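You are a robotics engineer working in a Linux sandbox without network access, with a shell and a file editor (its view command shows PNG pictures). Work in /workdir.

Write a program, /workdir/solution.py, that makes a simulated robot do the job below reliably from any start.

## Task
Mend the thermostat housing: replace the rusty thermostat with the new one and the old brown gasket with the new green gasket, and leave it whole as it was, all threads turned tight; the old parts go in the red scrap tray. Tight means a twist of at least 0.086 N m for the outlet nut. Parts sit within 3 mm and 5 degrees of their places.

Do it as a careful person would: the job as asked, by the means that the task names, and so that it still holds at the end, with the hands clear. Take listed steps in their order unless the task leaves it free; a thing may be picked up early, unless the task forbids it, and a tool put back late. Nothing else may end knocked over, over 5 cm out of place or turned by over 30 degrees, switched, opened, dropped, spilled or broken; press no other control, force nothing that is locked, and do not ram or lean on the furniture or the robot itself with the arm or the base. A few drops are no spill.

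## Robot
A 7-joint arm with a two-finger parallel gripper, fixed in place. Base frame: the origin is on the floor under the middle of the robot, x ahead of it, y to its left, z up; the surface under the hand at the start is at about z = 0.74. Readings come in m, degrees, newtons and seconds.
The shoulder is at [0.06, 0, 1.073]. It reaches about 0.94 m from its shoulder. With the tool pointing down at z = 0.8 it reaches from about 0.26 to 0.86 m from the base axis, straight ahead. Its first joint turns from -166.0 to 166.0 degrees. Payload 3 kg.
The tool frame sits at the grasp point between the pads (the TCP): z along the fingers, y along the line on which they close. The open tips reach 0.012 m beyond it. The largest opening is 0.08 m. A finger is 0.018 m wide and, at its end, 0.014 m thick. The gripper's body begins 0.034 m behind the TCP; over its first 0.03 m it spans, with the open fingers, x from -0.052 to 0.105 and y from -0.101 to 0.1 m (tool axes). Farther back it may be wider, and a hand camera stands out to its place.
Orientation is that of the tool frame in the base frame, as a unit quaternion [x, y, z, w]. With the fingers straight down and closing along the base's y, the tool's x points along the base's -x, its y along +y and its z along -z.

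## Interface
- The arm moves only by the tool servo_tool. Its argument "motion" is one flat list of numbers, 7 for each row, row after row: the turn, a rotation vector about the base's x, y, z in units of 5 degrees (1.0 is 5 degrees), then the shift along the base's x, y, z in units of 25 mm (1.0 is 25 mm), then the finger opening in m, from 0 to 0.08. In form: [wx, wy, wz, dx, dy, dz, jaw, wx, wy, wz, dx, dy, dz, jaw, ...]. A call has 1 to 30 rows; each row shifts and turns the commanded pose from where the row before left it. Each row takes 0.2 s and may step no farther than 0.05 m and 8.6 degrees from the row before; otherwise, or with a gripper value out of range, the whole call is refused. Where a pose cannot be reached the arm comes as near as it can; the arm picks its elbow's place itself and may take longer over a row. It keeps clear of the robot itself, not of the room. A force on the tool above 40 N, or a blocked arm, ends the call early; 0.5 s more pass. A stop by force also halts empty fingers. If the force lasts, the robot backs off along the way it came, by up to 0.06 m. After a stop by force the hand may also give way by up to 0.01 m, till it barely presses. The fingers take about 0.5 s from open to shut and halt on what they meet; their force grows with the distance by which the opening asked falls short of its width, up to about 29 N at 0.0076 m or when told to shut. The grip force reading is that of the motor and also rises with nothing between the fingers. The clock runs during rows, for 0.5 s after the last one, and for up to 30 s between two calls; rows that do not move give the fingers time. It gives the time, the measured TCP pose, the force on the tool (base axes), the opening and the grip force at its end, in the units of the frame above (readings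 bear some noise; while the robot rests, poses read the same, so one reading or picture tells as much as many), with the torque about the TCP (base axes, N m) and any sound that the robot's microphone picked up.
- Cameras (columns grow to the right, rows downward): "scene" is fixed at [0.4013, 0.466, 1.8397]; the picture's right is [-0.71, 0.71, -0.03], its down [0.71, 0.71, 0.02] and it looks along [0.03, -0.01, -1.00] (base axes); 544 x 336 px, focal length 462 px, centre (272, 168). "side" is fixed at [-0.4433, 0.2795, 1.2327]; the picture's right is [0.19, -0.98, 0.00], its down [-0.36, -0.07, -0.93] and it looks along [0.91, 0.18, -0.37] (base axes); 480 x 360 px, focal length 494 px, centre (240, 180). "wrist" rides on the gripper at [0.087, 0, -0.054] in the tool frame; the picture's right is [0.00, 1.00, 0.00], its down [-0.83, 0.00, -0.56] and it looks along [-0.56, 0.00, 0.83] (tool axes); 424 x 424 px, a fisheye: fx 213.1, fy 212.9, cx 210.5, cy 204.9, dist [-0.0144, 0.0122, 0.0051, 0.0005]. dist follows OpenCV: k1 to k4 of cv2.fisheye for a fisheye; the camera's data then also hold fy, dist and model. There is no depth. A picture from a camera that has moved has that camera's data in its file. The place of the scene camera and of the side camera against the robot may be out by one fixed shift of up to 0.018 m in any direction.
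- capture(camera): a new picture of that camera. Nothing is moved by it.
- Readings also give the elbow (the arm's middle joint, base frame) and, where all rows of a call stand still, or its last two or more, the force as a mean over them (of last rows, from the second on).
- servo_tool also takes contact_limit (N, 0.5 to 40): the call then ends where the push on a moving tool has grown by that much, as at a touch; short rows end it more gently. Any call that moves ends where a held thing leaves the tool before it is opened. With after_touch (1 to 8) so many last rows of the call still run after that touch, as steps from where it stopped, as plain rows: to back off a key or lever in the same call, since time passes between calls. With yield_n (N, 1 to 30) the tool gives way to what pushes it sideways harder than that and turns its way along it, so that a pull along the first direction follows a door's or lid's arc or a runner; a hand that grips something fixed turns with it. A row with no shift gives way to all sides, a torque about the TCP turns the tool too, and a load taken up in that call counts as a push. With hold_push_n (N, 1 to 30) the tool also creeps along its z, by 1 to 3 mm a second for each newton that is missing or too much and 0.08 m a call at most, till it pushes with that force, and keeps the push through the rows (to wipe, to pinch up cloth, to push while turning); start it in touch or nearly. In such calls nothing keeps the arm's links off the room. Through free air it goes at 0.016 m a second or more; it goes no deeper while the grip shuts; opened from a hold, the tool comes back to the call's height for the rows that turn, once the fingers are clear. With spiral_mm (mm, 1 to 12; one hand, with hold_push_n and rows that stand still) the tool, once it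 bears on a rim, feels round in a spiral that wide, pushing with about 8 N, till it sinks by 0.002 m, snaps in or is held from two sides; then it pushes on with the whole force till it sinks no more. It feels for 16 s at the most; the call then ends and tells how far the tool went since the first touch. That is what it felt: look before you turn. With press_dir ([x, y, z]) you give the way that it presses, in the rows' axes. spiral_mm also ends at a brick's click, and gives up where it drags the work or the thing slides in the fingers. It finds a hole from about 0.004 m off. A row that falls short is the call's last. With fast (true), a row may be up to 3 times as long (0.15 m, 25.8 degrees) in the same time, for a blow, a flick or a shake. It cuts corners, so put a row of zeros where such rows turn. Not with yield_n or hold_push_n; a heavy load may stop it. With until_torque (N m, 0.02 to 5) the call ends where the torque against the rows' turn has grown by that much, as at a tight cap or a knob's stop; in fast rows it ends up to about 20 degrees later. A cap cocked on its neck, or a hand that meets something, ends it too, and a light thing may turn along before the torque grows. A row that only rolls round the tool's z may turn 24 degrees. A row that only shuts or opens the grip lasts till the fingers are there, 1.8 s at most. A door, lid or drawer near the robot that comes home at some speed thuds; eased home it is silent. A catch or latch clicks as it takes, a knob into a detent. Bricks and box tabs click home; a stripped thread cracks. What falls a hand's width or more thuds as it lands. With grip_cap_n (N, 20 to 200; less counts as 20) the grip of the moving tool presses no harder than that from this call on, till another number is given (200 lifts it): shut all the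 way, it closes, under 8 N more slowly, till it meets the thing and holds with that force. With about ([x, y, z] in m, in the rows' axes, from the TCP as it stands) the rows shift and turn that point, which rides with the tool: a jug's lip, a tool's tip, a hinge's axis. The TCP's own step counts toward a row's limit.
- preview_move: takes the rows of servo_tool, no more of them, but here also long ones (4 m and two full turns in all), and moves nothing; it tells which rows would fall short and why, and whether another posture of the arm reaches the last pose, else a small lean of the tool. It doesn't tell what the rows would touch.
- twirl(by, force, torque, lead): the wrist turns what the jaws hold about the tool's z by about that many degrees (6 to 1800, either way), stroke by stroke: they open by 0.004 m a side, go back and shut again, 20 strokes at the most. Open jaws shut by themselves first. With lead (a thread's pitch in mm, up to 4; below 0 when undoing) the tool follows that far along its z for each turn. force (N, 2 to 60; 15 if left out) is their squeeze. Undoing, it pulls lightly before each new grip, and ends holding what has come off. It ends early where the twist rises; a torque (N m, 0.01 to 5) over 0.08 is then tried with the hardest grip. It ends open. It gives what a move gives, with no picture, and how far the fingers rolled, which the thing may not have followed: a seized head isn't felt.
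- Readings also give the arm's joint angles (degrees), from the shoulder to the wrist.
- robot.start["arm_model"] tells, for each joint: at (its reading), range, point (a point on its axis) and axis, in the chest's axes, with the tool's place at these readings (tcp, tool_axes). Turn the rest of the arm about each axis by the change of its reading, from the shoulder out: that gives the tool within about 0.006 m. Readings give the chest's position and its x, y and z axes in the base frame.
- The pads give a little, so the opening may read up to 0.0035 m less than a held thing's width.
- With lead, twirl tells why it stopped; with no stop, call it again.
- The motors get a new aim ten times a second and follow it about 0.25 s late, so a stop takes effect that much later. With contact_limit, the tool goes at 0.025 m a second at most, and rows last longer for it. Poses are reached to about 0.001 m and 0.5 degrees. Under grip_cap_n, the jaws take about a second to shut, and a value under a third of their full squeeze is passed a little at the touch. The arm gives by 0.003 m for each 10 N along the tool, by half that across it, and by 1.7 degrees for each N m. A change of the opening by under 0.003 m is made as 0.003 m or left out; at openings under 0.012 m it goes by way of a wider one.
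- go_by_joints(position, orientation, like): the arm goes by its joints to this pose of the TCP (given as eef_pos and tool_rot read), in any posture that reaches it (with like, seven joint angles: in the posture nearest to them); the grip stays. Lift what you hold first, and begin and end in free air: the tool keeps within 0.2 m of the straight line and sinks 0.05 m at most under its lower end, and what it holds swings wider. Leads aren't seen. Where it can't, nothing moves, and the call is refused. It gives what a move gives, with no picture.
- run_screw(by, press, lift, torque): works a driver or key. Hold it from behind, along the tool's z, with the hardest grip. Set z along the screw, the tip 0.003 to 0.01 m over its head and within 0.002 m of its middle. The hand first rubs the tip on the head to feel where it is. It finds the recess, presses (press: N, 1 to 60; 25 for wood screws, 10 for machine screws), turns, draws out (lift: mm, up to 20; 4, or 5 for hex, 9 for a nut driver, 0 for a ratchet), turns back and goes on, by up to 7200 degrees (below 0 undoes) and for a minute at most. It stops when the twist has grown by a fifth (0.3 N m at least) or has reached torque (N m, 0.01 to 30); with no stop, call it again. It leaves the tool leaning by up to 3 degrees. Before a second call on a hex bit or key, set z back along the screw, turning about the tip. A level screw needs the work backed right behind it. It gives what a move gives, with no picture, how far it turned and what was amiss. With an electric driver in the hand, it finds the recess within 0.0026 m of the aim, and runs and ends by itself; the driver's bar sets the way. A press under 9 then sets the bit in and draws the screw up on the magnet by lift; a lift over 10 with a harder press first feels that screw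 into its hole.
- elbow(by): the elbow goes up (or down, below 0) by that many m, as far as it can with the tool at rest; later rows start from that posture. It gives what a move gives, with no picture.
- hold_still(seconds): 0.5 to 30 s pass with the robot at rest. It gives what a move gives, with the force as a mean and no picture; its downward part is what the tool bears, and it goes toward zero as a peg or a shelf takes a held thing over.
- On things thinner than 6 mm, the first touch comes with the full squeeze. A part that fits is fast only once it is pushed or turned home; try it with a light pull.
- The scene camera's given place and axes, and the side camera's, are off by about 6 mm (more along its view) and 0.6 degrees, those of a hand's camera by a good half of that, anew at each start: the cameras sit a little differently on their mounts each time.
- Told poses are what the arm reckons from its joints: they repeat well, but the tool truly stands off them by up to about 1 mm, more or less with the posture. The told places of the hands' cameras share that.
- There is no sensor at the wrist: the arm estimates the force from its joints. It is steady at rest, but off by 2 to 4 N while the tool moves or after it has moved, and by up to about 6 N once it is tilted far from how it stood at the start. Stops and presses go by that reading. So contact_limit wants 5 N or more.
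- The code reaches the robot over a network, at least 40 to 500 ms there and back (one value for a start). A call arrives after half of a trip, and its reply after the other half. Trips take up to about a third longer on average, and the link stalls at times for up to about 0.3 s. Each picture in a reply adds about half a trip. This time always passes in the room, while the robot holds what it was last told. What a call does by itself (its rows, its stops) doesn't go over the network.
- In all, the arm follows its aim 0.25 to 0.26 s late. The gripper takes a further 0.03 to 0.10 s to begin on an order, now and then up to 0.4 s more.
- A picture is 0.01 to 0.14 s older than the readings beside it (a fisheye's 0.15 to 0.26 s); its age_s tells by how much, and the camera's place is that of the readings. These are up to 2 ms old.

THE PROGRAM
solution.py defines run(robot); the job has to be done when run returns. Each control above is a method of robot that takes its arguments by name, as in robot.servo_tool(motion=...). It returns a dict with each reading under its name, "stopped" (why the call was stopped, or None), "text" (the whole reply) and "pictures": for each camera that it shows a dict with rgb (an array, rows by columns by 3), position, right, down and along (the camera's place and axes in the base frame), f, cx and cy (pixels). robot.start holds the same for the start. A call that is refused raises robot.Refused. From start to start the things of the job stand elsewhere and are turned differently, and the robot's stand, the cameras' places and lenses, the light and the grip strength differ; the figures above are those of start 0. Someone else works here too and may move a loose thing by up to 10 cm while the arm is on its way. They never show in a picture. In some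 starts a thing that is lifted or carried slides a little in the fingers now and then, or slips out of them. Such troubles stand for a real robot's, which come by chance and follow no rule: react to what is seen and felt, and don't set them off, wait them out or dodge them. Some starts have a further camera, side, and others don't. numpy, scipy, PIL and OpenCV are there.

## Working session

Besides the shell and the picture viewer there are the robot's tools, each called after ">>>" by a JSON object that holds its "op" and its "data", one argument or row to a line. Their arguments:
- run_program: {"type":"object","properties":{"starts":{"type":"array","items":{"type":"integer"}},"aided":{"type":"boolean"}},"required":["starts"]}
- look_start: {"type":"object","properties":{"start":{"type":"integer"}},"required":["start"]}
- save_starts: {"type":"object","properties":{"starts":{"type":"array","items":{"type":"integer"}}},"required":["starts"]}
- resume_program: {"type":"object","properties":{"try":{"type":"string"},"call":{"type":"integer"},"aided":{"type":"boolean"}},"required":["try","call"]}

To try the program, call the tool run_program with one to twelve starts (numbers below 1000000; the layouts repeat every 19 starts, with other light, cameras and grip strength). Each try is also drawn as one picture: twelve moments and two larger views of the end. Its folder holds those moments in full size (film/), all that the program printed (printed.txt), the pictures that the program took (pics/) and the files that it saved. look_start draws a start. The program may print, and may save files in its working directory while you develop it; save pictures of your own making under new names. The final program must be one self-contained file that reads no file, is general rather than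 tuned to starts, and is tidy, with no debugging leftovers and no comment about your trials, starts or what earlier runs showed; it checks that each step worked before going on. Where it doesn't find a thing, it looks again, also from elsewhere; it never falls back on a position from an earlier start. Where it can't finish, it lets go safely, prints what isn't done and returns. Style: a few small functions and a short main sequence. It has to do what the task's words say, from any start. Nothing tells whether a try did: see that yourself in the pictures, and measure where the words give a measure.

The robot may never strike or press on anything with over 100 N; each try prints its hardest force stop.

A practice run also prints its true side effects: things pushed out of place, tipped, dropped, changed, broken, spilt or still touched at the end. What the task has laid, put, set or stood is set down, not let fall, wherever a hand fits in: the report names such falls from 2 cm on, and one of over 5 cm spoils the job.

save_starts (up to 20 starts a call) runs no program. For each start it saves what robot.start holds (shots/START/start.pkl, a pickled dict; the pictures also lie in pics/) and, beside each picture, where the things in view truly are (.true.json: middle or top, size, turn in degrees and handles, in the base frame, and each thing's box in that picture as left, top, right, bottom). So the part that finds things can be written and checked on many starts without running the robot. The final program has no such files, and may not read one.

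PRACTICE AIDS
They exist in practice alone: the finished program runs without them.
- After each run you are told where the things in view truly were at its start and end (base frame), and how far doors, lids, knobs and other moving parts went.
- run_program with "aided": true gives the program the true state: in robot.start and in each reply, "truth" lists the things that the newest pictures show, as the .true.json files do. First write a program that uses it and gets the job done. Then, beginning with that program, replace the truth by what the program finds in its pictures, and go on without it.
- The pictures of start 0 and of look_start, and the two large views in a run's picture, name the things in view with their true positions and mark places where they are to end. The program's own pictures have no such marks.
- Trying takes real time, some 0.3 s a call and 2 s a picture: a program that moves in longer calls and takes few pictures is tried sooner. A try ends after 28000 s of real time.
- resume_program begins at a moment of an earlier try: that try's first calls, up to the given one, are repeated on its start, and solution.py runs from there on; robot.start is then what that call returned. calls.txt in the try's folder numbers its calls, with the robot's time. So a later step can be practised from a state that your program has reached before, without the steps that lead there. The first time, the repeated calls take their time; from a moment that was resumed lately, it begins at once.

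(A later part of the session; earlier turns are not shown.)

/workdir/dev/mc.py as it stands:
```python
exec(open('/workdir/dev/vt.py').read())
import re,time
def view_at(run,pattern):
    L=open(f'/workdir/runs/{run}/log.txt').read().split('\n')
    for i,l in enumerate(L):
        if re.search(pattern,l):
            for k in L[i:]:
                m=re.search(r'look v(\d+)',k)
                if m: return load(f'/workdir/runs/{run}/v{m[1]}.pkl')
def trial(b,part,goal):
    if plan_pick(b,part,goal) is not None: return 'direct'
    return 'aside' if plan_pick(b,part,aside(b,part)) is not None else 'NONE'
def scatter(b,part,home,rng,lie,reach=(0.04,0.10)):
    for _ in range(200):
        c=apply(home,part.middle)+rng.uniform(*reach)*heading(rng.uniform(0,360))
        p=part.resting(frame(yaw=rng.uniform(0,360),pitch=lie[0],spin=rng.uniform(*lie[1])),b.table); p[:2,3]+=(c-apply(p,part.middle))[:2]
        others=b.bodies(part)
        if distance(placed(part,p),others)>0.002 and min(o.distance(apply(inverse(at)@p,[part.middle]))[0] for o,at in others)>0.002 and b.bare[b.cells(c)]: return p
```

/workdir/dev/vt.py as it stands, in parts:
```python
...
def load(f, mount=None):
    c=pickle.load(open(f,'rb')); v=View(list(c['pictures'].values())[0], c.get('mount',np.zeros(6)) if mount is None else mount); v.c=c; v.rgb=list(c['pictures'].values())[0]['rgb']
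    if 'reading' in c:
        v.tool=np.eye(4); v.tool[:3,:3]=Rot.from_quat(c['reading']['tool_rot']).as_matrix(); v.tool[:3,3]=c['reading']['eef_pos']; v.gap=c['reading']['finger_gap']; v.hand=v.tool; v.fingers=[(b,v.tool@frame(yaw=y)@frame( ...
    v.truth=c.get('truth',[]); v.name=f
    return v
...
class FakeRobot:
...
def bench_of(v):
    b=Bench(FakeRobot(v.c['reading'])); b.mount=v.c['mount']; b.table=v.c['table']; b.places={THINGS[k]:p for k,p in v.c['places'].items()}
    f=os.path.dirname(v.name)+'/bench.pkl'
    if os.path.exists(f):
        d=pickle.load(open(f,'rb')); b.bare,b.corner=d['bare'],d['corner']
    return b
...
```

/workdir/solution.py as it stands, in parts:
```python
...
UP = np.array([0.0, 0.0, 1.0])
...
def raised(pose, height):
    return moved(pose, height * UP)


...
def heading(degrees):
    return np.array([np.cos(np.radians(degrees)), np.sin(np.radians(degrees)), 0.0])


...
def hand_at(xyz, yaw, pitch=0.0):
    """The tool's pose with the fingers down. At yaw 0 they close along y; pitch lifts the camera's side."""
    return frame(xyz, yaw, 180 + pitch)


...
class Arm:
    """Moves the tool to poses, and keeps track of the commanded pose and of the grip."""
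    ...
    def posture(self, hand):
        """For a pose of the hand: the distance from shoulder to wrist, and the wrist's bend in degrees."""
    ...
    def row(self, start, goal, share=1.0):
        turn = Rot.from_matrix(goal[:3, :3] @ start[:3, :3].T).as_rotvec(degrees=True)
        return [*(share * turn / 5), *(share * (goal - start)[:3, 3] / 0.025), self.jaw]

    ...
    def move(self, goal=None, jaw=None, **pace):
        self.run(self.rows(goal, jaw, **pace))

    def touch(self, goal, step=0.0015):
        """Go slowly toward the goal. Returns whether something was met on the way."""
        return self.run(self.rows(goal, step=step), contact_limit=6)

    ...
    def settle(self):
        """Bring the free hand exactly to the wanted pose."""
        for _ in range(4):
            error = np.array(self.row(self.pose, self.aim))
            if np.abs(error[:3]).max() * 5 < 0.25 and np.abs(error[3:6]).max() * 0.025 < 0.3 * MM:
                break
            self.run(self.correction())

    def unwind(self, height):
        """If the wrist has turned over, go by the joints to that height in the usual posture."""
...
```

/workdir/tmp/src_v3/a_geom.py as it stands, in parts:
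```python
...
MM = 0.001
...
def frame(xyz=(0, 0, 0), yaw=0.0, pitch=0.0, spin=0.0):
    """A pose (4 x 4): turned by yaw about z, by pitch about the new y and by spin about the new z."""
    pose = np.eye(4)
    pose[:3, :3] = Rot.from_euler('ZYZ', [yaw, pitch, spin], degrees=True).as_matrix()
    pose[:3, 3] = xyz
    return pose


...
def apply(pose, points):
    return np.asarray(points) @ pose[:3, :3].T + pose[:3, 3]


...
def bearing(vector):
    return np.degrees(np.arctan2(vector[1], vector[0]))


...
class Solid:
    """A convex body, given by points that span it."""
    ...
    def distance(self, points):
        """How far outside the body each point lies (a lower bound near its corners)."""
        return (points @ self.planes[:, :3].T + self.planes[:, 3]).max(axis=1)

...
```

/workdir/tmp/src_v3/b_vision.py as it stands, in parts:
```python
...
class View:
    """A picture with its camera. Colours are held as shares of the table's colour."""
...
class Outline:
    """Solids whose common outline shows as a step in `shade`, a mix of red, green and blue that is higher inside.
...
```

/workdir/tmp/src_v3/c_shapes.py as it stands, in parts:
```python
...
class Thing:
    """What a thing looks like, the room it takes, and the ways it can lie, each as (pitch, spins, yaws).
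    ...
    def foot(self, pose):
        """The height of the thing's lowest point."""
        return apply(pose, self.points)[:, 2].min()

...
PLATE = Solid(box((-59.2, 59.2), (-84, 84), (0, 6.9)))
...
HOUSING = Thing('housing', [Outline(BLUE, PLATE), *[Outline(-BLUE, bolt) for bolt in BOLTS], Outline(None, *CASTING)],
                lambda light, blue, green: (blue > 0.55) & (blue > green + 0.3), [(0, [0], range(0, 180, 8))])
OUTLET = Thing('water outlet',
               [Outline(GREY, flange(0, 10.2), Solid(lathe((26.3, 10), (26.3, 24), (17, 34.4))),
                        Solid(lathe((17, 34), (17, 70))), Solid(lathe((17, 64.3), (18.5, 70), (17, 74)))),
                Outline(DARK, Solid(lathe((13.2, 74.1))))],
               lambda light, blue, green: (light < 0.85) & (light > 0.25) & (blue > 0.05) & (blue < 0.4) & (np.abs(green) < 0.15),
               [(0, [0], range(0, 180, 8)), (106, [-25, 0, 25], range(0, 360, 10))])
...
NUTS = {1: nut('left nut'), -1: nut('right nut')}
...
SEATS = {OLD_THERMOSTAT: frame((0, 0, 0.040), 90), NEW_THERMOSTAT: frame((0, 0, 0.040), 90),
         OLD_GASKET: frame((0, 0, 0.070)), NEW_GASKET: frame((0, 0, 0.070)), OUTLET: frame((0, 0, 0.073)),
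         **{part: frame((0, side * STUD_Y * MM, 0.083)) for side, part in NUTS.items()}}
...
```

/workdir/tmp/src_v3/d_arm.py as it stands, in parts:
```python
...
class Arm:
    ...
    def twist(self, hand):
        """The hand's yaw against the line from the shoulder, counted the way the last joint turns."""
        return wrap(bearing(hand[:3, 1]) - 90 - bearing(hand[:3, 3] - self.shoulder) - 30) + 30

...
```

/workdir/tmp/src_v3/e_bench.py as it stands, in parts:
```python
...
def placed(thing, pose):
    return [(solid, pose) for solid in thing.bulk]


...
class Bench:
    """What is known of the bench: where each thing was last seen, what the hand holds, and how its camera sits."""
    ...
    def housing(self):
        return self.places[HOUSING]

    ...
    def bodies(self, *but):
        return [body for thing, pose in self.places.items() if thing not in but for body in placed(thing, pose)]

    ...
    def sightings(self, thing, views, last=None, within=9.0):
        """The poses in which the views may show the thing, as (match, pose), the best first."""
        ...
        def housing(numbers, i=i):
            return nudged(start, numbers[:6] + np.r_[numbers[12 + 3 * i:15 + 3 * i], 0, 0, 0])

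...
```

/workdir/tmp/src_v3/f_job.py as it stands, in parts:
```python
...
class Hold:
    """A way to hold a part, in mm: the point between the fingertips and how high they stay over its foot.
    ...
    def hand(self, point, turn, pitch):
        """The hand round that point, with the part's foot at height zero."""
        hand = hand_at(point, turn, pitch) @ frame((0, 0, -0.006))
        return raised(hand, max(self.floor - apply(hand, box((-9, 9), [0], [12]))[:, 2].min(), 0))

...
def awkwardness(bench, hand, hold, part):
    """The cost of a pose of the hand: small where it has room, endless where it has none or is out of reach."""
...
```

```bash
cd /workdir; cat dev/ed.py; cat > tmp/h1.py <<'E'
exec(open('/workdir/dev/vt.py').read())
import json,time
TOP=[Solid(apply(SEATS[OUTLET],s.points)) for s in OUTLET.bulk]
mode=sys.argv[1]
W=HOUSING if mode=='old' else Thing('housing',[*HOUSING.shape,Outline(None,*TOP)],HOUSING.colour,[(0,[0],range(0,360,8))],[PLATE])
res=[]
def true_pos(tr):
    t=[x for x in tr if x['name']=='water outlet']
    return np.array(t[0]['centre'][:2]) if t else None
for d in sorted(glob.glob('shots/*'),key=lambda s:int(s[6:])):
    st=pickle.load(open(d+'/start.pkl','rb')); b=Bench(FakeRobot()); tp=None
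    for f in glob.glob(d+'/pics/*true.json'):
        j=json.load(open(f)); j=j if isinstance(j,list) else j.get('things',j)
        if tp is None: tp=true_pos(j)
    out=[]
    for name,p in st['pictures'].items():
        s=b.sightings(W,[View(p)])
        good=[m for m,q in s if np.linalg.norm(q[:2,3]-tp)<0.05]; bad=[m for m,q in s if np.linalg.norm(q[:2,3]-tp)>=0.05]
        out.append('%s %.2f/%.2f'%(name[:2],max(good+[0]),max(bad+[0])))
    print(d[6:],' '.join(out),end=' || ')
print()
for run in sorted(glob.glob('runs/01[456]_start*')):
    v=load(run+'/v%d.pkl'%(1 if run.endswith('22') else 0)); tp=true_pos(v.truth); b=Bench(FakeRobot())
    s=b.sightings(W,[v])
    good=[m for m,q in s if np.linalg.norm(q[:2,3]-tp)<0.012]; bad=[m for m,q in s if np.linalg.norm(q[:2,3]-tp)>=0.012]
    print(run[13:],'%.2f/%.2f'%(max(good+[0]),max(bad+[0])),end=' | ')
E
python tmp/h1.py old > tmp/o1 & python tmp/h1.py new > tmp/o2; wait; cat tmp/o1; echo; echo; cat tmp/o2
```

```text
def sub(f,a,b,n=1):
    f='/workdir/'+f
    s=open(f).read(); assert s.count(a)>=1,(f,a); open(f,'w').write(s.replace(a,b) if n==0 else s.replace(a,b,n))
def between(f,a,b,new):
    f='/workdir/'+f
    s=open(f).read(); i=s.index(a); j=s.index(b,i+1) if b else len(s); open(f,'w').write(s[:i]+new+s[j:])
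A,B,C,D,E,F=['src/'+x for x in ('a_geom.py','b_vision.py','c_shapes.py','d_arm.py','e_bench.py','f_job.py')]
0 sc 0.53/0.00 wr 0.57/0.00 si 0.00/0.12 || 1 sc 0.64/0.00 wr 0.49/0.00 si 0.00/0.22 || 2 sc 0.21/0.00 wr 0.42/0.00 si 0.08/0.08 || 3 sc 0.53/0.00 wr 0.11/0.00 si 0.31/0.24 || 4 sc 0.77/0.00 wr 0.31/0.00 si 0.51/0.06 || 5 sc 0.68/0.00 wr 0.56/0.00 si 0.57/0.06 || 6 sc 0.73/0.00 wr 0.68/0.00 si 0.00/0.19 || 7 sc 0.66/0.19 wr 0.54/0.00 si 0.52/0.00 || 8 sc 0.46/0.00 wr 0.63/0.00 si 0.00/0.17 || 9 sc 0.34/0.00 wr 0.58/0.00 si 0.27/0.07 || 10 sc 0.68/0.00 wr 0.38/0.00 si 0.36/0.05 || 11 sc 0.47/0.00 wr 0.00/0.24 si 0.39/0.00 || 12 sc 0.47/0.17 wr 0.42/0.00 si 0.59/0.05 || 13 sc 0.55/0.00 wr 0.58/0.00 si 0.09/0.13 || 14 sc 0.00/0.30 wr 0.07/0.00 si 0.46/0.04 || 15 sc 0.15/0.25 wr 0.64/0.00 si 0.44/0.07 || 16 sc 0.25/0.00 wr 0.63/0.00 si 0.47/0.00 || 17 sc 0.22/0.18 wr 0.22/0.00 si 0.22/0.00 || 18 sc 0.49/0.00 wr 0.41/0.00 si 0.00/0.23 || 100 sc 0.56/0.00 wr 0.65/0.00 si 0.00/0.12 || 101 sc 0.24/0.00 wr 0.56/0.00 si 0.53/0.00 || 102 sc 0.59/0.00 wr 0.53/0.00 si 0.57/0.03 || 103 sc 0.41/0.00 wr 0.49/0.00 si 0.30/0.00 || 104 sc 0.00/0.14 wr 0.61/0.00 si 0.27/0.08 || 105 sc 0.70/0.00 wr 0.09/0.00 si 0.15/0.08 || 106 sc 0.28/0.00 wr 0.58/0.00 si 0.00/0.10 || 107 sc 0.48/0.21 wr 0.32/0.00 si 0.17/0.00 || 108 sc 0.41/0.00 wr 0.63/0.00 si 0.13/0.00 || 109 sc 0.00/0.26 wr 0.29/0.00 si 0.00/0.21 || 110 sc 0.00/0.22 wr 0.42/0.00 si 0.00/0.11 || 111 sc 0.67/0.00 wr 0.51/0.00 si 0.00/0.25 || 112 sc 0.57/0.00 wr 0.23/0.00 si 0.00/0.25 || 113 sc 0.30/0.00 wr 0.49/0.00 si 0.19/0.02 || 114 sc 0.00/0.22 wr 0.65/0.00 si 0.22/0.09 || 115 sc 0.60/0.00 wr 0.59/0.00 si 0.56/0.06 || 116 sc 0.32/0.00 wr 0.49/0.00 si 0.49/0.06 || 117 sc 0.26/0.00 wr 0.13/0.00 si 0.21/0.33 || 118 sc 0.60/0.00 wr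 0.59/0.00 si 0.00/0.11 || 119 sc 0.62/0.00 wr 0.69/0.07 si 0.10/0.12 || 
t0 0.58/0.11 | t18 0.56/0.00 | t2 0.52/0.00 | t5 0.57/0.00 | t1 0.52/0.00 | t10 0.53/0.00 | t11 0.63/0.00 | t12 0.58/0.00 | t17 0.00/0.00 | t2 0.53/0.00 | t3 0.50/0.00 | t4 0.61/0.00 | t6 0.64/0.00 | t7 0.58/0.00 | t8 0.53/0.00 | t9 0.58/0.00 | t13 0.54/0.00 | t14 0.51/0.00 | t15 0.59/0.00 | t16 0.57/0.04 | t17 0.00/0.00 | t19 0.58/0.12 | t20 0.62/0.04 | t21 0.55/0.00 | t22 0.12/0.00 | t4 0.61/0.00 | t6 0.64/0.00 | t8 0.53/0.00 | 

0 sc 0.55/0.00 wr 0.64/0.00 si 0.66/0.17 || 1 sc 0.67/0.00 wr 0.62/0.00 si 0.54/0.02 || 2 sc 0.57/0.00 wr 0.54/0.00 si 0.43/0.00 || 3 sc 0.59/0.00 wr 0.35/0.00 si 0.42/0.26 || 4 sc 0.78/0.00 wr 0.57/0.00 si 0.70/0.25 || 5 sc 0.78/0.23 wr 0.64/0.00 si 0.72/0.33 || 6 sc 0.74/0.00 wr 0.80/0.00 si 0.56/0.00 || 7 sc 0.73/0.22 wr 0.63/0.00 si 0.71/0.00 || 8 sc 0.51/0.00 wr 0.74/0.00 si 0.44/0.08 || 9 sc 0.54/0.00 wr 0.68/0.00 si 0.61/0.00 || 10 sc 0.76/0.21 wr 0.43/0.00 si 0.55/0.16 || 11 sc 0.57/0.00 wr 0.00/0.00 si 0.59/0.24 || 12 sc 0.56/0.21 wr 0.50/0.00 si 0.76/0.17 || 13 sc 0.58/0.00 wr 0.71/0.00 si 0.64/0.16 || 14 sc 0.64/0.00 wr 0.40/0.00 si 0.66/0.00 || 15 sc 0.71/0.27 wr 0.72/0.00 si 0.66/0.07 || 16 sc 0.57/0.00 wr 0.73/0.00 si 0.68/0.19 || 17 sc 0.76/0.28 wr 0.37/0.00 si 0.47/0.00 || 18 sc 0.56/0.00 wr 0.49/0.00 si 0.56/0.00 || 100 sc 0.67/0.00 wr 0.75/0.00 si 0.53/0.00 || 101 sc 0.41/0.00 wr 0.62/0.00 si 0.61/0.00 || 102 sc 0.57/0.13 wr 0.63/0.00 si 0.65/0.16 || 103 sc 0.41/0.00 wr 0.58/0.00 si 0.73/0.15 || 104 sc 0.34/0.00 wr 0.71/0.00 si 0.72/0.00 || 105 sc 0.73/0.00 wr 0.34/0.00 si 0.37/0.57 || 106 sc 0.62/0.00 wr 0.68/0.00 si 0.50/0.00 || 107 sc 0.63/0.32 wr 0.39/0.00 si 0.24/0.00 || 108 sc 0.41/0.10 wr 0.74/0.00 si 0.47/0.00 || 109 sc 0.75/0.12 wr 0.61/0.00 si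 0.65/0.11 || 110 sc 0.62/0.00 wr 0.48/0.00 si 0.42/0.00 || 111 sc 0.70/0.00 wr 0.59/0.00 si 0.56/0.00 || 112 sc 0.73/0.00 wr 0.42/0.00 si 0.56/0.00 || 113 sc 0.56/0.00 wr 0.58/0.00 si 0.70/0.00 || 114 sc 0.54/0.30 wr 0.76/0.00 si 0.66/0.17 || 115 sc 0.66/0.00 wr 0.74/0.00 si 0.68/0.00 || 116 sc 0.64/0.00 wr 0.61/0.00 si 0.73/0.11 || 117 sc 0.55/0.00 wr 0.58/0.00 si 0.62/0.39 || 118 sc 0.72/0.00 wr 0.70/0.00 si 0.36/0.11 || 119 sc 0.62/0.00 wr 0.81/0.00 si 0.57/0.15 || 
t0 0.72/0.00 | t18 0.68/0.00 | t2 0.64/0.00 | t5 0.68/0.13 | t1 0.64/0.00 | t10 0.64/0.00 | t11 0.74/0.00 | t12 0.70/0.00 | t17 0.00/0.00 | t2 0.63/0.00 | t3 0.58/0.00 | t4 0.74/0.00 | t6 0.76/0.00 | t7 0.69/0.10 | t8 0.65/0.00 | t9 0.67/0.09 | t13 0.66/0.11 | t14 0.61/0.00 | t15 0.71/0.00 | t16 0.68/0.03 | t17 0.00/0.00 | t19 0.71/0.00 | t20 0.75/0.04 | t21 0.66/0.00 | t22 0.70/0.00 | t4 0.74/0.00 | t6 0.76/0.00 | t8 0.63/0.00 | 
```

```bash
cd /workdir; python - <<'E'
import pickle,numpy as np
s=pickle.load(open('shots/0/start.pkl','rb')); m=s['arm_model']
for k,v in m.items(): print(k,v)
E
grep -n "fit_nut -1" runs/016_start6/log.txt; sed -n 722,731p runs/016_start6/calls.txt; ls runs | head -40 | tr '\n' ' '; ls dev
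```

```text
at [52.62, -19.16, 0.57, 133.49, 0.26, 65.61, 53.04]
range [[-164.0, 164.0], [-99.0, 99.0], [-164.0, 164.0], [6.0, 174.0], [-164.0, 164.0], [-33.0, 179.0], [-209.0, 119.0]]
point [[0.06, 0.0, 0.0], [0.06, 0.0, 0.0], [-0.0029, -0.0824, 0.2985], [0.0437, -0.02, 0.3256], [0.2741, 0.2871, 0.2425], [0.2741, 0.2871, 0.2425], [0.3269, 0.3576, 0.1356]]
axis [[0.0, 0.0, 1.0], [-0.7947, 0.607, 0.0], [-0.1992, -0.2608, 0.9446], [-0.8004, 0.5995, -0.0033], [0.5474, 0.7285, -0.412], [-0.7992, 0.601, 0.0009], [-0.0001, 0.0014, -1.0]]
slides [False, False, False, False, False, False, False]
tcp [0.3269, 0.3577, 0.0356]
tool_axes [[-1.0, -0.0003, 0.0001], [-0.0003, 1.0, 0.0014], [-0.0001, 0.0014, -1.0]]
722 1116.6 s capture
723 1117.8 s servo_tool
724 1119.2 s servo_tool
725 1120.3 s hold_still
726 1120.3 s capture
727 1124.2 s servo_tool
728 1125.3 s hold_still
729 1125.3 s capture
730 1128.1 s servo_tool
731 1130.0 s servo_tool
002_start0 003_start0 004_start0 005_start0 005_start12 005_start17 006_start0 006_start8 007_start0 008_start0 009_start0 010_start0 011_start1 011_start10 011_start11 011_start13 011_start2 011_start3 011_start4 011_start5 011_start6 011_start7 011_start8 011_start9 012_start0 012_start17 012_start18 012_start2 012_start5 012_start9 013_start0 013_start18 013_start2 013_start5 014_start0 014_start18 014_start2 014_start5 015_start1 015_start10 base.py
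build.sh
e1.py
e10.py
e2.py
e3.py
e4.py
e5.py
e6.py
e7.py
e8.py
e9.py
ed.py
hook.py
lg.sh
mc.py
mont.py
s1.py
vt.py
```

```bash
cd /workdir; cat > dev/e11.py <<'E'


def run(robot):
    arm = Arm(robot)
    out = 72
    def show(tag):
        e = np.array(arm.row(arm.pose, arm.aim))
        print(tag, 'bend %.0f' % arm.posture(arm.aim)[1], 'J', np.round(arm.read['joint angles']).astype(int), 'err mm', (e[3:6] * 25).round(1), 'deg', (e[:3] * 5).round(1), 'F', arm.read['wrist_force'], 'elbow z', arm.read['elbow'][2])
    for R, side in ((0.6, 180), (0.52, 180), (0.44, 180), (0.55, 135), (0.55, 0), (0.45, 0)):
        try:
            at = arm.shoulder * [1, 1, 0] + R * heading(out)
            arm.move(hand_at(at + 0.95 * UP, out + side)); show(f'R{R} {side} high')
            for pitch in ((30, 45) if side else (-23,)):
                arm.move(hand_at(at + 0.86 * UP, out + side, pitch), step=0.02)
                arm.move(hand_at(at + 0.82 * UP, out + side, pitch), step=0.01); arm.settle(); show(f'  p{pitch}')
                t = arm.touch(hand_at(at + 0.785 * UP, out + side, pitch), 0.003); arm.settle(); show(f'   down {t}')
                arm.move(hand_at(at + 0.86 * UP, out + side, pitch), step=0.02)
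            arm.move(hand_at(at + 0.95 * UP, out + side)); show('  back')
        except Mishap as m:
            show('MISHAP %s' % m); print(arm.read['text'][:300])
            arm.move(raised(arm.aim, 0.1)); arm.unwind(1.05)
E
cat src/[a-z]_*.py dev/e11.py > solution.py
```

```text
(no output)
```

>>> {"op": "run_program", "data": {
  "starts": [0]
}}

```text
start 0: the program ran to its end; ended at 155 s after 106 calls; force stops 0; side effects: none; picture: runs/018_start0/film.png
truly, at the start (base frame, m): new thermostat middle [0.335, 0.357, 0.765], turned 130.0 degrees; new green gasket middle [0.65, 0.204, 0.749], turned 30.0 degrees; water outlet middle [0.481, 0.481, 0.85], turned -45.0 degrees; outlet nut middle [0.444, 0.518, 0.829], turned -45.0 degrees; outlet nut middle [0.518, 0.444, 0.829], turned -45.0 degrees; rusty thermostat middle [0.481, 0.481, 0.805], turned -45.0 degrees; old brown gasket middle [0.473, 0.473, 0.819], turned -45.0 degrees; red scrap tray inside top [0.276, 0.686, 0.744], turned -45.0 degrees; thermostat rest middle [0.587, 0.318, 0.756], turned -45.0 degrees
truly, at the end (base frame, m): new thermostat middle [0.335, 0.357, 0.765], turned 130.0 degrees; new green gasket middle [0.65, 0.204, 0.749], turned 30.0 degrees; water outlet middle [0.481, 0.481, 0.85], turned -45.0 degrees; outlet nut middle [0.444, 0.518, 0.829], turned -45.0 degrees; outlet nut middle [0.518, 0.444, 0.829], turned -45.0 degrees; rusty thermostat middle [0.481, 0.481, 0.805], turned -45.0 degrees; old brown gasket middle [0.473, 0.473, 0.819], turned -45.0 degrees; red scrap tray inside top [0.275, 0.685, 0.744], turned -45.0 degrees; red scrap tray middle [0.275, 0.685, 0.755], turned -45.0 degrees; thermostat rest middle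 [0.587, 0.318, 0.756], turned -45.0 degrees
rr mm [-0.3  1.  -0.2] deg [-0.   0.  -0.2] F [-2.5, -1.0, -0.4] elbow z 1.3861
  p30 bend -31 J [  77   20   -6  161   -4  -31 -176] err mm [ 0.6 -0.1 -0.2] deg [ 0.3 -0.1 -0. ] F [0.8, -2.1, -0.5] elbow z 1.342
MISHAP the arm fell short of its goal bend -32 J [  71   24    0  160    0  -32 -180] err mm [0. 0. 0.] deg [0. 0. 0.] F [-1.0, -1.9, -2.0] elbow z 1.3302
clock: 77.4
eef_pos: [0.1962, 0.4194, 0.804]
tool_rot: [0.783, 0.568, 0.203, -0.15]
wrist_force: [-1.0, -1.9, -2.0]
moment: [0.33, -0.14, 0.17]
finger_gap: 0.0799
grasp_force: 0.1
joint angles: [71.4, 23.6, 0.4, 159.6, -0.3, -32.4, -179.8]
elbow: [0.124, 0.1922, 1.3302]
out of reach, approached as f
R0.55 135 high bend 45 J [  70   10    2  126   -1   44 -135] err mm [-0.2 -0.7  0.8] deg [-0.1  0.1 -0.2] F [-1.2, -1.0, 1.0] elbow z 1.3709
  p30 bend -0 J [ 89  25 -19 130 -71  14 -66] err mm [-0.7 -0.3 -0.3] deg [ 0.5 -0.1 -0.1] F [0.2, -2.4, 1.1] elbow z 1.326
   down False bend -4 J [ 93  32 -23 127 -77  10 -57] err mm [-0.   0.2  0.2] deg [-0.1  0.  -0.2] F [0.2, -1.8, 0.7] elbow z 1.3021
  p45 bend -9 J [ 99  27 -24 130 -99  24 -34] err mm [ 0.2 -0.2 -0.1] deg [-0.2  0.2 -0.2] F [1.1, -1.3, 0.5] elbow z 1.322
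   down False bend -12 J [  98   32  -23  127 -103   24  -28] err mm [-0.4 -0.3  0.4] deg [-0.2  0.2 -0.2] F [0.1, -2.5, -0.2] elbow z 1.3
  back bend 45 J [  73    9   -1  126    0   45 -136] err mm [ 0.4 -0.3 -0.7] deg [-0.2 -0.2 -0.3] F [-0.6, -0.4, -0.6] elbow z 1.3719
R0.55 0 high bend 45 J [ 83  10 -12 126   3  45  -2] err mm [-0.2 -0.9 -0.5] deg [ 0.1 -0.2  0.1] F [-1.6, 0.1, -0.5] elbow z 1.3709
  p-23 bend -8 J [ 73  25   2 139  17  -7 -14] err mm [ 0.2  0.2 -0.7] deg [ 0.2 -0.  -0.1] F [0.1, -1.2, -1.4] elbow z 1.325
   down False bend -12 J [ 71  31   4 137  16 -12 -14] err mm [-0.  -0.2  0.3] deg [0.3 0.1 0.5] F [0.4, -1.1, -0.2] elbow z 1.3021
  back bend 45 J [ 87  10 -16 126   4  45  -2] err mm [0.2 0.2 0.4] deg [0.3 0.  0.2] F [-0.3, -1.0, -0.1] elbow z 1.3711
R0.45 0 high bend 40 J [ 86  -6 -14 146  -2  40   2] err mm [-0.1  0.8  0.1] deg [ 0.  -0.   0.3] F [-0.1, -2.2, 0.2] elbow z 1.3959
  p-23 bend -18 J [ 57  18  20 157  23 -18 -20] err mm [-0.6  0.5  0.5] deg [-0.1 -0.1  0.2] F [0.6, -2.3, -1.5] elbow z 1.3489
   down False bend -23 J [ 56  26  20 155  21 -24 -21] err mm [-0.1  0.3 -0.7] deg [ 0.1 -0.2 -0.2] F [0.9, -3.0, 0.7] elbow z 1.323
  back bend 40 J [100  -6 -28 145  -4  41   3] err mm [ 0.1 -0.1 -0.4] deg [ 0.2 -0.3 -0. ] F [-0.4, -0.5, -0.5] elbow z 1.395
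```

```bash
cd /workdir; cat runs/018_start0/printed.txt | cut -c1-200 | head -40; ls runs | tail -5; diff -rq src tmp/src_v3
```

```text
R0.6 180 high bend 48 J [  64   18    8  114   -3   48 -178] err mm [ 0.4 -1.8  1.5] deg [ 0.2 -0.  -0.2] F [0.1, -0.7, -0.6] elbow z 1.35
  p30 bend -14 J [  74   31   -4  132   -9  -14 -171] err mm [-0.6 -0.1 -0.3] deg [-0.1 -0.   0.1] F [1.0, -2.1, 0.2] elbow z 1.301
   down False bend -17 J [  75   37   -5  130   -9  -17 -170] err mm [ 0.1 -0.4 -0.4] deg [-0.   0.2  0.2] F [-2.4, -1.8, 4.9] elbow z 1.276
  p45 bend -37 J [  13   49   53  122 -144   25  -71] err mm [ 0.2  0.  -0.8] deg [-0.1 -0.3  0. ] F [-0.3, -3.3, -1.3] elbow z 1.2421
   down False bend -40 J [  15   54   51  120 -148   28  -70] err mm [-0.1  0.4  0. ] deg [-0.   0.3  0.2] F [1.3, -2.7, 1.2] elbow z 1.2159
  back bend 48 J [  13   36   65  113  -39   58 -155] err mm [0.7 0.8 0.2] deg [ 0.3 -0.1  0.3] F [0.0, 0.3, -1.2] elbow z 1.3099
R0.52 180 high bend 43 J [  -6   26   79  130  -34   50 -156] err mm [0.1 0.8 1.1] deg [0.1 0.1 0.1] F [-1.5, -0.1, -1.3] elbow z 1.3509
  p30 bend -22 J [  23   32   39  131 -121   11  -81] err mm [ 0.4 -0.6  0.1] deg [ 0.1 -0.2 -0.2] F [0.2, -2.9, -1.5] elbow z 1.308
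   down False bend -27 J [  22   38   40  129 -129   16  -76] err mm [-0.1  0.  -0.1] deg [-0.2  0.2  0.2] F [0.5, -1.1, -0.8] elbow z 1.2821
  p45 bend -47 J [   9   38   54  136 -155   27  -55] err mm [ 0.3 -0.1  0.2] deg [-0.2  0.1 -0. ] F [1.2, -2.7, -1.8] elbow z 1.291
   down False bend -51 J [  11   44   51  134 -159   30  -55] err mm [-0.  -0.2 -0.2] deg [-0.2  0.1 -0. ] F [0.9, -2.3, -1.4] elbow z 1.2639
  back bend 43 J [   4   13   69  131  -17   45 -168] err mm [ 0.7 -0.3 -0.7] deg [-0.  -0.2 -0.3] F [-0.5, -0.5, -1.4] elbow z 1.374
R0.44 180 high bend 40 J [   8  -17   65  146   22   43 -197] err mm [-0.3  1.  -0.2] deg [-0.   0.  -0.2] F [-2.5, -1.0, -0.4] elbow z 1.3861
  p30 bend -31 J [  77   20   -6  161   -4  -31 -176] err mm [ 0.6 -0.1 -0.2] deg [ 0.3 -0.1 -0. ] F [0.8, -2.1, -0.5] elbow z 1.342
MISHAP the arm fell short of its goal bend -32 J [  71   24    0  160    0  -32 -180] err mm [0. 0. 0.] deg [0. 0. 0.] F [-1.0, -1.9, -2.0] elbow z 1.3302
clock: 77.4
eef_pos: [0.1962, 0.4194, 0.804]
tool_rot: [0.783, 0.568, 0.203, -0.15]
wrist_force: [-1.0, -1.9, -2.0]
moment: [0.33, -0.14, 0.17]
finger_gap: 0.0799
grasp_force: 0.1
joint angles: [71.4, 23.6, 0.4, 159.6, -0.3, -32.4, -179.8]
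elbow: [0.124, 0.1922, 1.3302]
out of reach, approached as f
R0.55 135 high bend 45 J [  70   10    2  126   -1   44 -135] err mm [-0.2 -0.7  0.8] deg [-0.1  0.1 -0.2] F [-1.2, -1.0, 1.0] elbow z 1.3709
  p30 bend -0 J [ 89  25 -19 130 -71  14 -66] err mm [-0.7 -0.3 -0.3] deg [ 0.5 -0.1 -0.1] F [0.2, -2.4, 1.1] elbow z 1.326
   down False bend -4 J [ 93  32 -23 127 -77  10 -57] err mm [-0.   0.2  0.2] deg [-0.1  0.  -0.2] F [0.2, -1.8, 0.7] elbow z 1.3021
  p45 bend -9 J [ 99  27 -24 130 -99  24 -34] err mm [ 0.2 -0.2 -0.1] deg [-0.2  0.2 -0.2] F [1.1, -1.3, 0.5] elbow z 1.322
   down False bend -12 J [  98   32  -23  127 -103   24  -28] err mm [-0.4 -0.3  0.4] deg [-0.2  0.2 -0.2] F [0.1, -2.5, -0.2] elbow z 1.3
  back bend 45 J [  73    9   -1  126    0   45 -136] err mm [ 0.4 -0.3 -0.7] deg [-0.2 -0.2 -0.3] F [-0.6, -0.4, -0.6] elbow z 1.3719
R0.55 0 high bend 45 J [ 83  10 -12 126   3  45  -2] err mm [-0.2 -0.9 -0.5] deg [ 0.1 -0.2  0.1] F [-1.6, 0.1, -0.5] elbow z 1.3709
  p-23 bend -8 J [ 73  25   2 139  17  -7 -14] err mm [ 0.2  0.2 -0.7] deg [ 0.2 -0.  -0.1] F [0.1, -1.2, -1.4] elbow z 1.325
   down False bend -12 J [ 71  31   4 137  16 -12 -14] err mm [-0.  -0.2  0.3] deg [0.3 0.1 0.5] F [0.4, -1.1, -0.2] elbow z 1.3021
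  back bend 45 J [ 87  10 -16 126   4  45  -2] err mm [0.2 0.2 0.4] deg [0.3 0.  0.2] F [-0.3, -1.0, -0.1] elbow z 1.3711
R0.45 0 high bend 40 J [ 86  -6 -14 146  -2  40   2] err mm [-0.1  0.8  0.1] deg [ 0.  -0.   0.3] F [-0.1, -2.2, 0.2] elbow z 1.3959
  p-23 bend -18 J [ 57  18  20 157  23 -18 -20] err mm [-0.6  0.5  0.5] deg [-0.1 -0.1  0.2] F [0.6, -2.3, -1.5] elbow z 1.3489
   down False bend -23 J [ 56  26  20 155  21 -24 -21] err mm [-0.1  0.3 -0.7] deg [ 0.1 -0.2 -0.2] F [0.9, -3.0, 0.7] elbow z 1.323
  back bend 40 J [100  -6 -28 145  -4  41   3] err mm [ 0.1 -0.1 -0.4] deg [ 0.2 -0.3 -0. ] F [-0.4, -0.5, -0.5] elbow z 1.395
016_start22
016_start4
016_start6
016_start8
018_start0
```

```bash
cd /workdir; cat > tmp/n1.py <<'E'
exec(open('/workdir/dev/mc.py').read())
run=sys.argv[1]; lim=float(sys.argv[2])
v=view_at(run,'> fit_nut +1'); b=bench_of(v); part=NUTS[1]; b.places.pop(NUTS[-1])
def strain(hand):
    a=b.arm; (stretch,bend),twist=a.posture(hand),a.twist(hand)
    return 0 if 0.22<stretch<0.707 and bend>lim and -112<twist<192 and np.hypot(*hand[:2,3])>0.3 else np.inf
b.arm.strain=strain
H=Hold((0,0,5),1.6,22,14)
def ok(p,offs,pitches):
    c=apply(p,part.middle); f=part.foot(p); out=bearing(c-b.housing[:3,3])
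    for pitch in pitches:
        for d in sorted(range(-90,91,15),key=abs):
            yaw=out+d+(180 if pitch>=0 else 0)
            for o in offs:
                pt=np.array([*c[:2],c[2]-f])+o*MM*heading(out+d)
                h=raised(H.hand(pt,yaw,pitch),f)
                if awkwardness(b,h,H,part)<np.inf: return True
    return False
print(run,'R %.2f'%np.linalg.norm((b.housing[:3,3]-b.arm.shoulder)[:2]),lim)
for x in range(60,-131,-10):
    line=''
    for y in range(0,141,10):
        on=abs(x)<59 and abs(y)<84
        p=b.housing@frame((x*MM,y*MM,0.007*on))
        if distance(placed(part,p),b.bodies(part))<-0.0002 or np.hypot(x,y)<44: line+='#'; continue
        line+='.' if ok(p,(0,),(0,-15,-23,30,38,45,50)) else 'o' if ok(p,(6,),(0,-15,-23,30,38,45,50)) else 'X'
    print('%4d'%x,line)
E
(python tmp/n1.py 016_start8 9 > tmp/o1; python tmp/n1.py 016_start8 -28 > tmp/o2) & (python tmp/n1.py 016_start17 9 > tmp/o3; python tmp/n1.py 016_start17 -28 > tmp/o4;  python tmp/n1.py 016_start17 -90 > tmp/o5); wait; paste tmp/o1 tmp/o2 tmp/o3 tmp/o4 tmp/o5
```

```text
016_start8 R 0.52 9.0	016_start8 R 0.52 -28.0	016_start17 R 0.71 9.0	016_start17 R 0.71 -28.0	016_start17 R 0.71 -90.0
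  60 ##########.....	  60 ##########.....	  60 ##########XXXXX	  60 ##########XXXXX	  60 ##########XXXXX
  50 XXXXXX####o....	  50 XXXXXX####o....	  50 XXXXXX####XXX..	  50 XXXXXX####XXX..	  50 XXXXXX####XXX..
  40 ##XXXX####XX...	  40 ##XXXX####XX...	  40 ##XXXX####XXo..	  40 ##XXXX####XXo..	  40 ##XXXX####XXo..
  30 ####XXXXX#XXo..	  30 ####XXXXX#XXo..	  30 ####XXXXX#XXoo.	  30 ####XXXXX#XXoo.	  30 ####XXXXX#XXoo.
  20 ######XXX#XX...	  20 ######XXX#XX...	  20 ######XXX#XXo..	  20 ######XXX#XXo..	  20 ######XXX#XXo..
  10 #######XX#XX...	  10 #######XX#XX...	  10 #######XX#XXo..	  10 #######XX#XXo..	  10 #######XX#XXo..
   0 ########X#XXo..	   0 ########X#XXo..	   0 ########X#XXo..	   0 ########X#XXo..	   0 ########X#XXo..
 -10 #######XX#XX...	 -10 #######XX#XX...	 -10 #######XX#XX...	 -10 #######XX#XX...	 -10 #######XX#XX...
 -20 ######XXX#XX...	 -20 ######XXX#XX...	 -20 ######XXX#XX...	 -20 ######XXX#XX...	 -20 ######XXX#XX...
 -30 ####XXXXX#Xo...	 -30 ####XXXXX#Xo...	 -30 ####XXXXX#Xo...	 -30 ####XXXXX#Xo...	 -30 ####XXXXX#Xo...
 -40 ##XXXX####X....	 -40 ##XXXX####X....	 -40 ##XXXX####X....	 -40 ##XXXX####X....	 -40 ##XXXX####X....
 -50 XXXXXX####o....	 -50 XXXXXX####o....	 -50 XXXXXX####o....	 -50 XXXXXX####o....	 -50 XXXXXX####o....
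 -60 ##########.....	 -60 ##########.....	 -60 ##########.....	 -60 ##########.....	 -60 ##########.....
 -70 XXXXXXXo.......	 -70 XXXXXXXo.......	 -70 XXXXXXXo.......	 -70 XXXXXXXo.......	 -70 XXXXXXXo.......
 -80 XXXXXXo........	 -80 XXXXXXo........	 -80 XXXXXXo........	 -80 XXXXXXo........	 -80 XXXXXXo........
 -90 XXXXXXX........	 -90 XXXXXo.........	 -90 XXXXXo.........	 -90 XXXXXo.........	 -90 XXXXXo.........
-100 XXXXXXXXXXXo...	-100 XXXXo..........	-100 XXXXo..........	-100 XXXXo..........	-100 XXXXo..........
-110 XXXXXXXXXXXo...	-110 ooo............	-110 ooo............	-110 ooo............	-110 ooo............
-120 XXXXXXXXXX.....	-120 ...............	-120 ...............	-120 ...............	-120 ...............
-130 XXXXXXX........	-130 ...............	-130 ...............	-130 ...............	-130 ...............
```

```bash
cd /workdir; sed -i 's/(180 if pitch>=0 else 0)/(180 if pitch<=0 else 0)/' tmp/n1.py; (python tmp/n1.py 016_start8 9 > tmp/o1; python tmp/n1.py 016_start8 -28 > tmp/o2;  python tmp/n1.py 016_start8 -90 > tmp/o6) & (python tmp/n1.py 016_start17 9 > tmp/o3; python tmp/n1.py 016_start17 -28 > tmp/o4;  python tmp/n1.py 016_start17 -90 > tmp/o5); wait; paste tmp/o1 tmp/o2 tmp/o6 tmp/o3 tmp/o4 tmp/o5
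```

```text
016_start8 R 0.52 9.0	016_start8 R 0.52 -28.0	016_start8 R 0.52 -90.0	016_start17 R 0.71 9.0	016_start17 R 0.71 -28.0	016_start17 R 0.71 -90.0
  60 ##########.....	  60 ##########.....	  60 ##########.....	  60 ##########XXXXX	  60 ##########XXXXX	  60 ##########XXXXX
  50 XXXo..####.....	  50 XXXo..####.....	  50 XXXo..####.....	  50 XXXXXX####XXXXX	  50 XXXXXX####XXXXX	  50 XXXXXX####XXXXX
  40 ##XX..####.....	  40 ##XX..####.....	  40 ##XX..####.....	  40 ##XXXX####XXX..	  40 ##XXXX####XXX..	  40 ##XXXX####XXX..
  30 ####Xo...#.....	  30 ####Xo...#.....	  30 ####Xo...#.....	  30 ####XXXX.#X...o	  30 ####XXXX.#X...o	  30 ####XXXX.#X...o
  20 ######o..#.....	  20 ######o..#.....	  20 ######o..#.....	  20 ######XXX#oo...	  20 ######XXX#oo...	  20 ######XXX#oo...
  10 #######..#.....	  10 #######..#.....	  10 #######..#.....	  10 #######Xo#o....	  10 #######Xo#o....	  10 #######Xo#o....
   0 ########.#.....	   0 ########.#.....	   0 ########.#.....	   0 ########.#.....	   0 ########.#.....	   0 ########.#.....
 -10 #######..#.....	 -10 #######..#.....	 -10 #######..#.....	 -10 #######..#.....	 -10 #######..#.....	 -10 #######..#.....
 -20 ######XX.#.....	 -20 ######X..#.....	 -20 ######X..#.....	 -20 ######X..#.....	 -20 ######X..#.....	 -20 ######X..#.....
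 -30 ####XXXX.#.....	 -30 ####XXXX.#.....	 -30 ####XXXX.#.....	 -30 ####XXXXo#.....	 -30 ####XXXXo#.....	 -30 ####XXXXo#.....
 -40 ##XXXo####.....	 -40 ##XX.o####.....	 -40 ##XX.o####.....	 -40 ##XX.o####.....	 -40 ##XX.o####.....	 -40 ##XX.o####.....
 -50 XXXXXo####.....	 -50 XXXXX.####.....	 -50 oXXX..####.....	 -50 XXXXX.####.....	 -50 oXXX..####.....	 -50 oXXX..####.....
 -60 ##########.....	 -60 ##########.....	 -60 ##########.....	 -60 ##########.....	 -60 ##########.....	 -60 ##########.....
 -70 XXXXXXXo.......	 -70 XoXoo.o........	 -70 ...............	 -70 XoXooooo.......	 -70 ...............	 -70 ...............
 -80 XXXoXoo........	 -80 ...............	 -80 ...............	 -80 ...............	 -80 ...............	 -80 ...............
 -90 XX.............	 -90 ...............	 -90 ...............	 -90 ...............	 -90 ...............	 -90 ...............
-100 XX.............	-100 ...............	-100 ...............	-100 ...............	-100 ...............	-100 ...............
-110 oX.............	-110 ...............	-110 ...............	-110 ...............	-110 ...............	-110 ...............
-120 ...............	-120 ...............	-120 ...............	-120 ...............	-120 ...............	-120 ...............
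-130 ...............	-130 ...............	-130 ...............	-130 ...............	-130 ...............	-130 ...............
```

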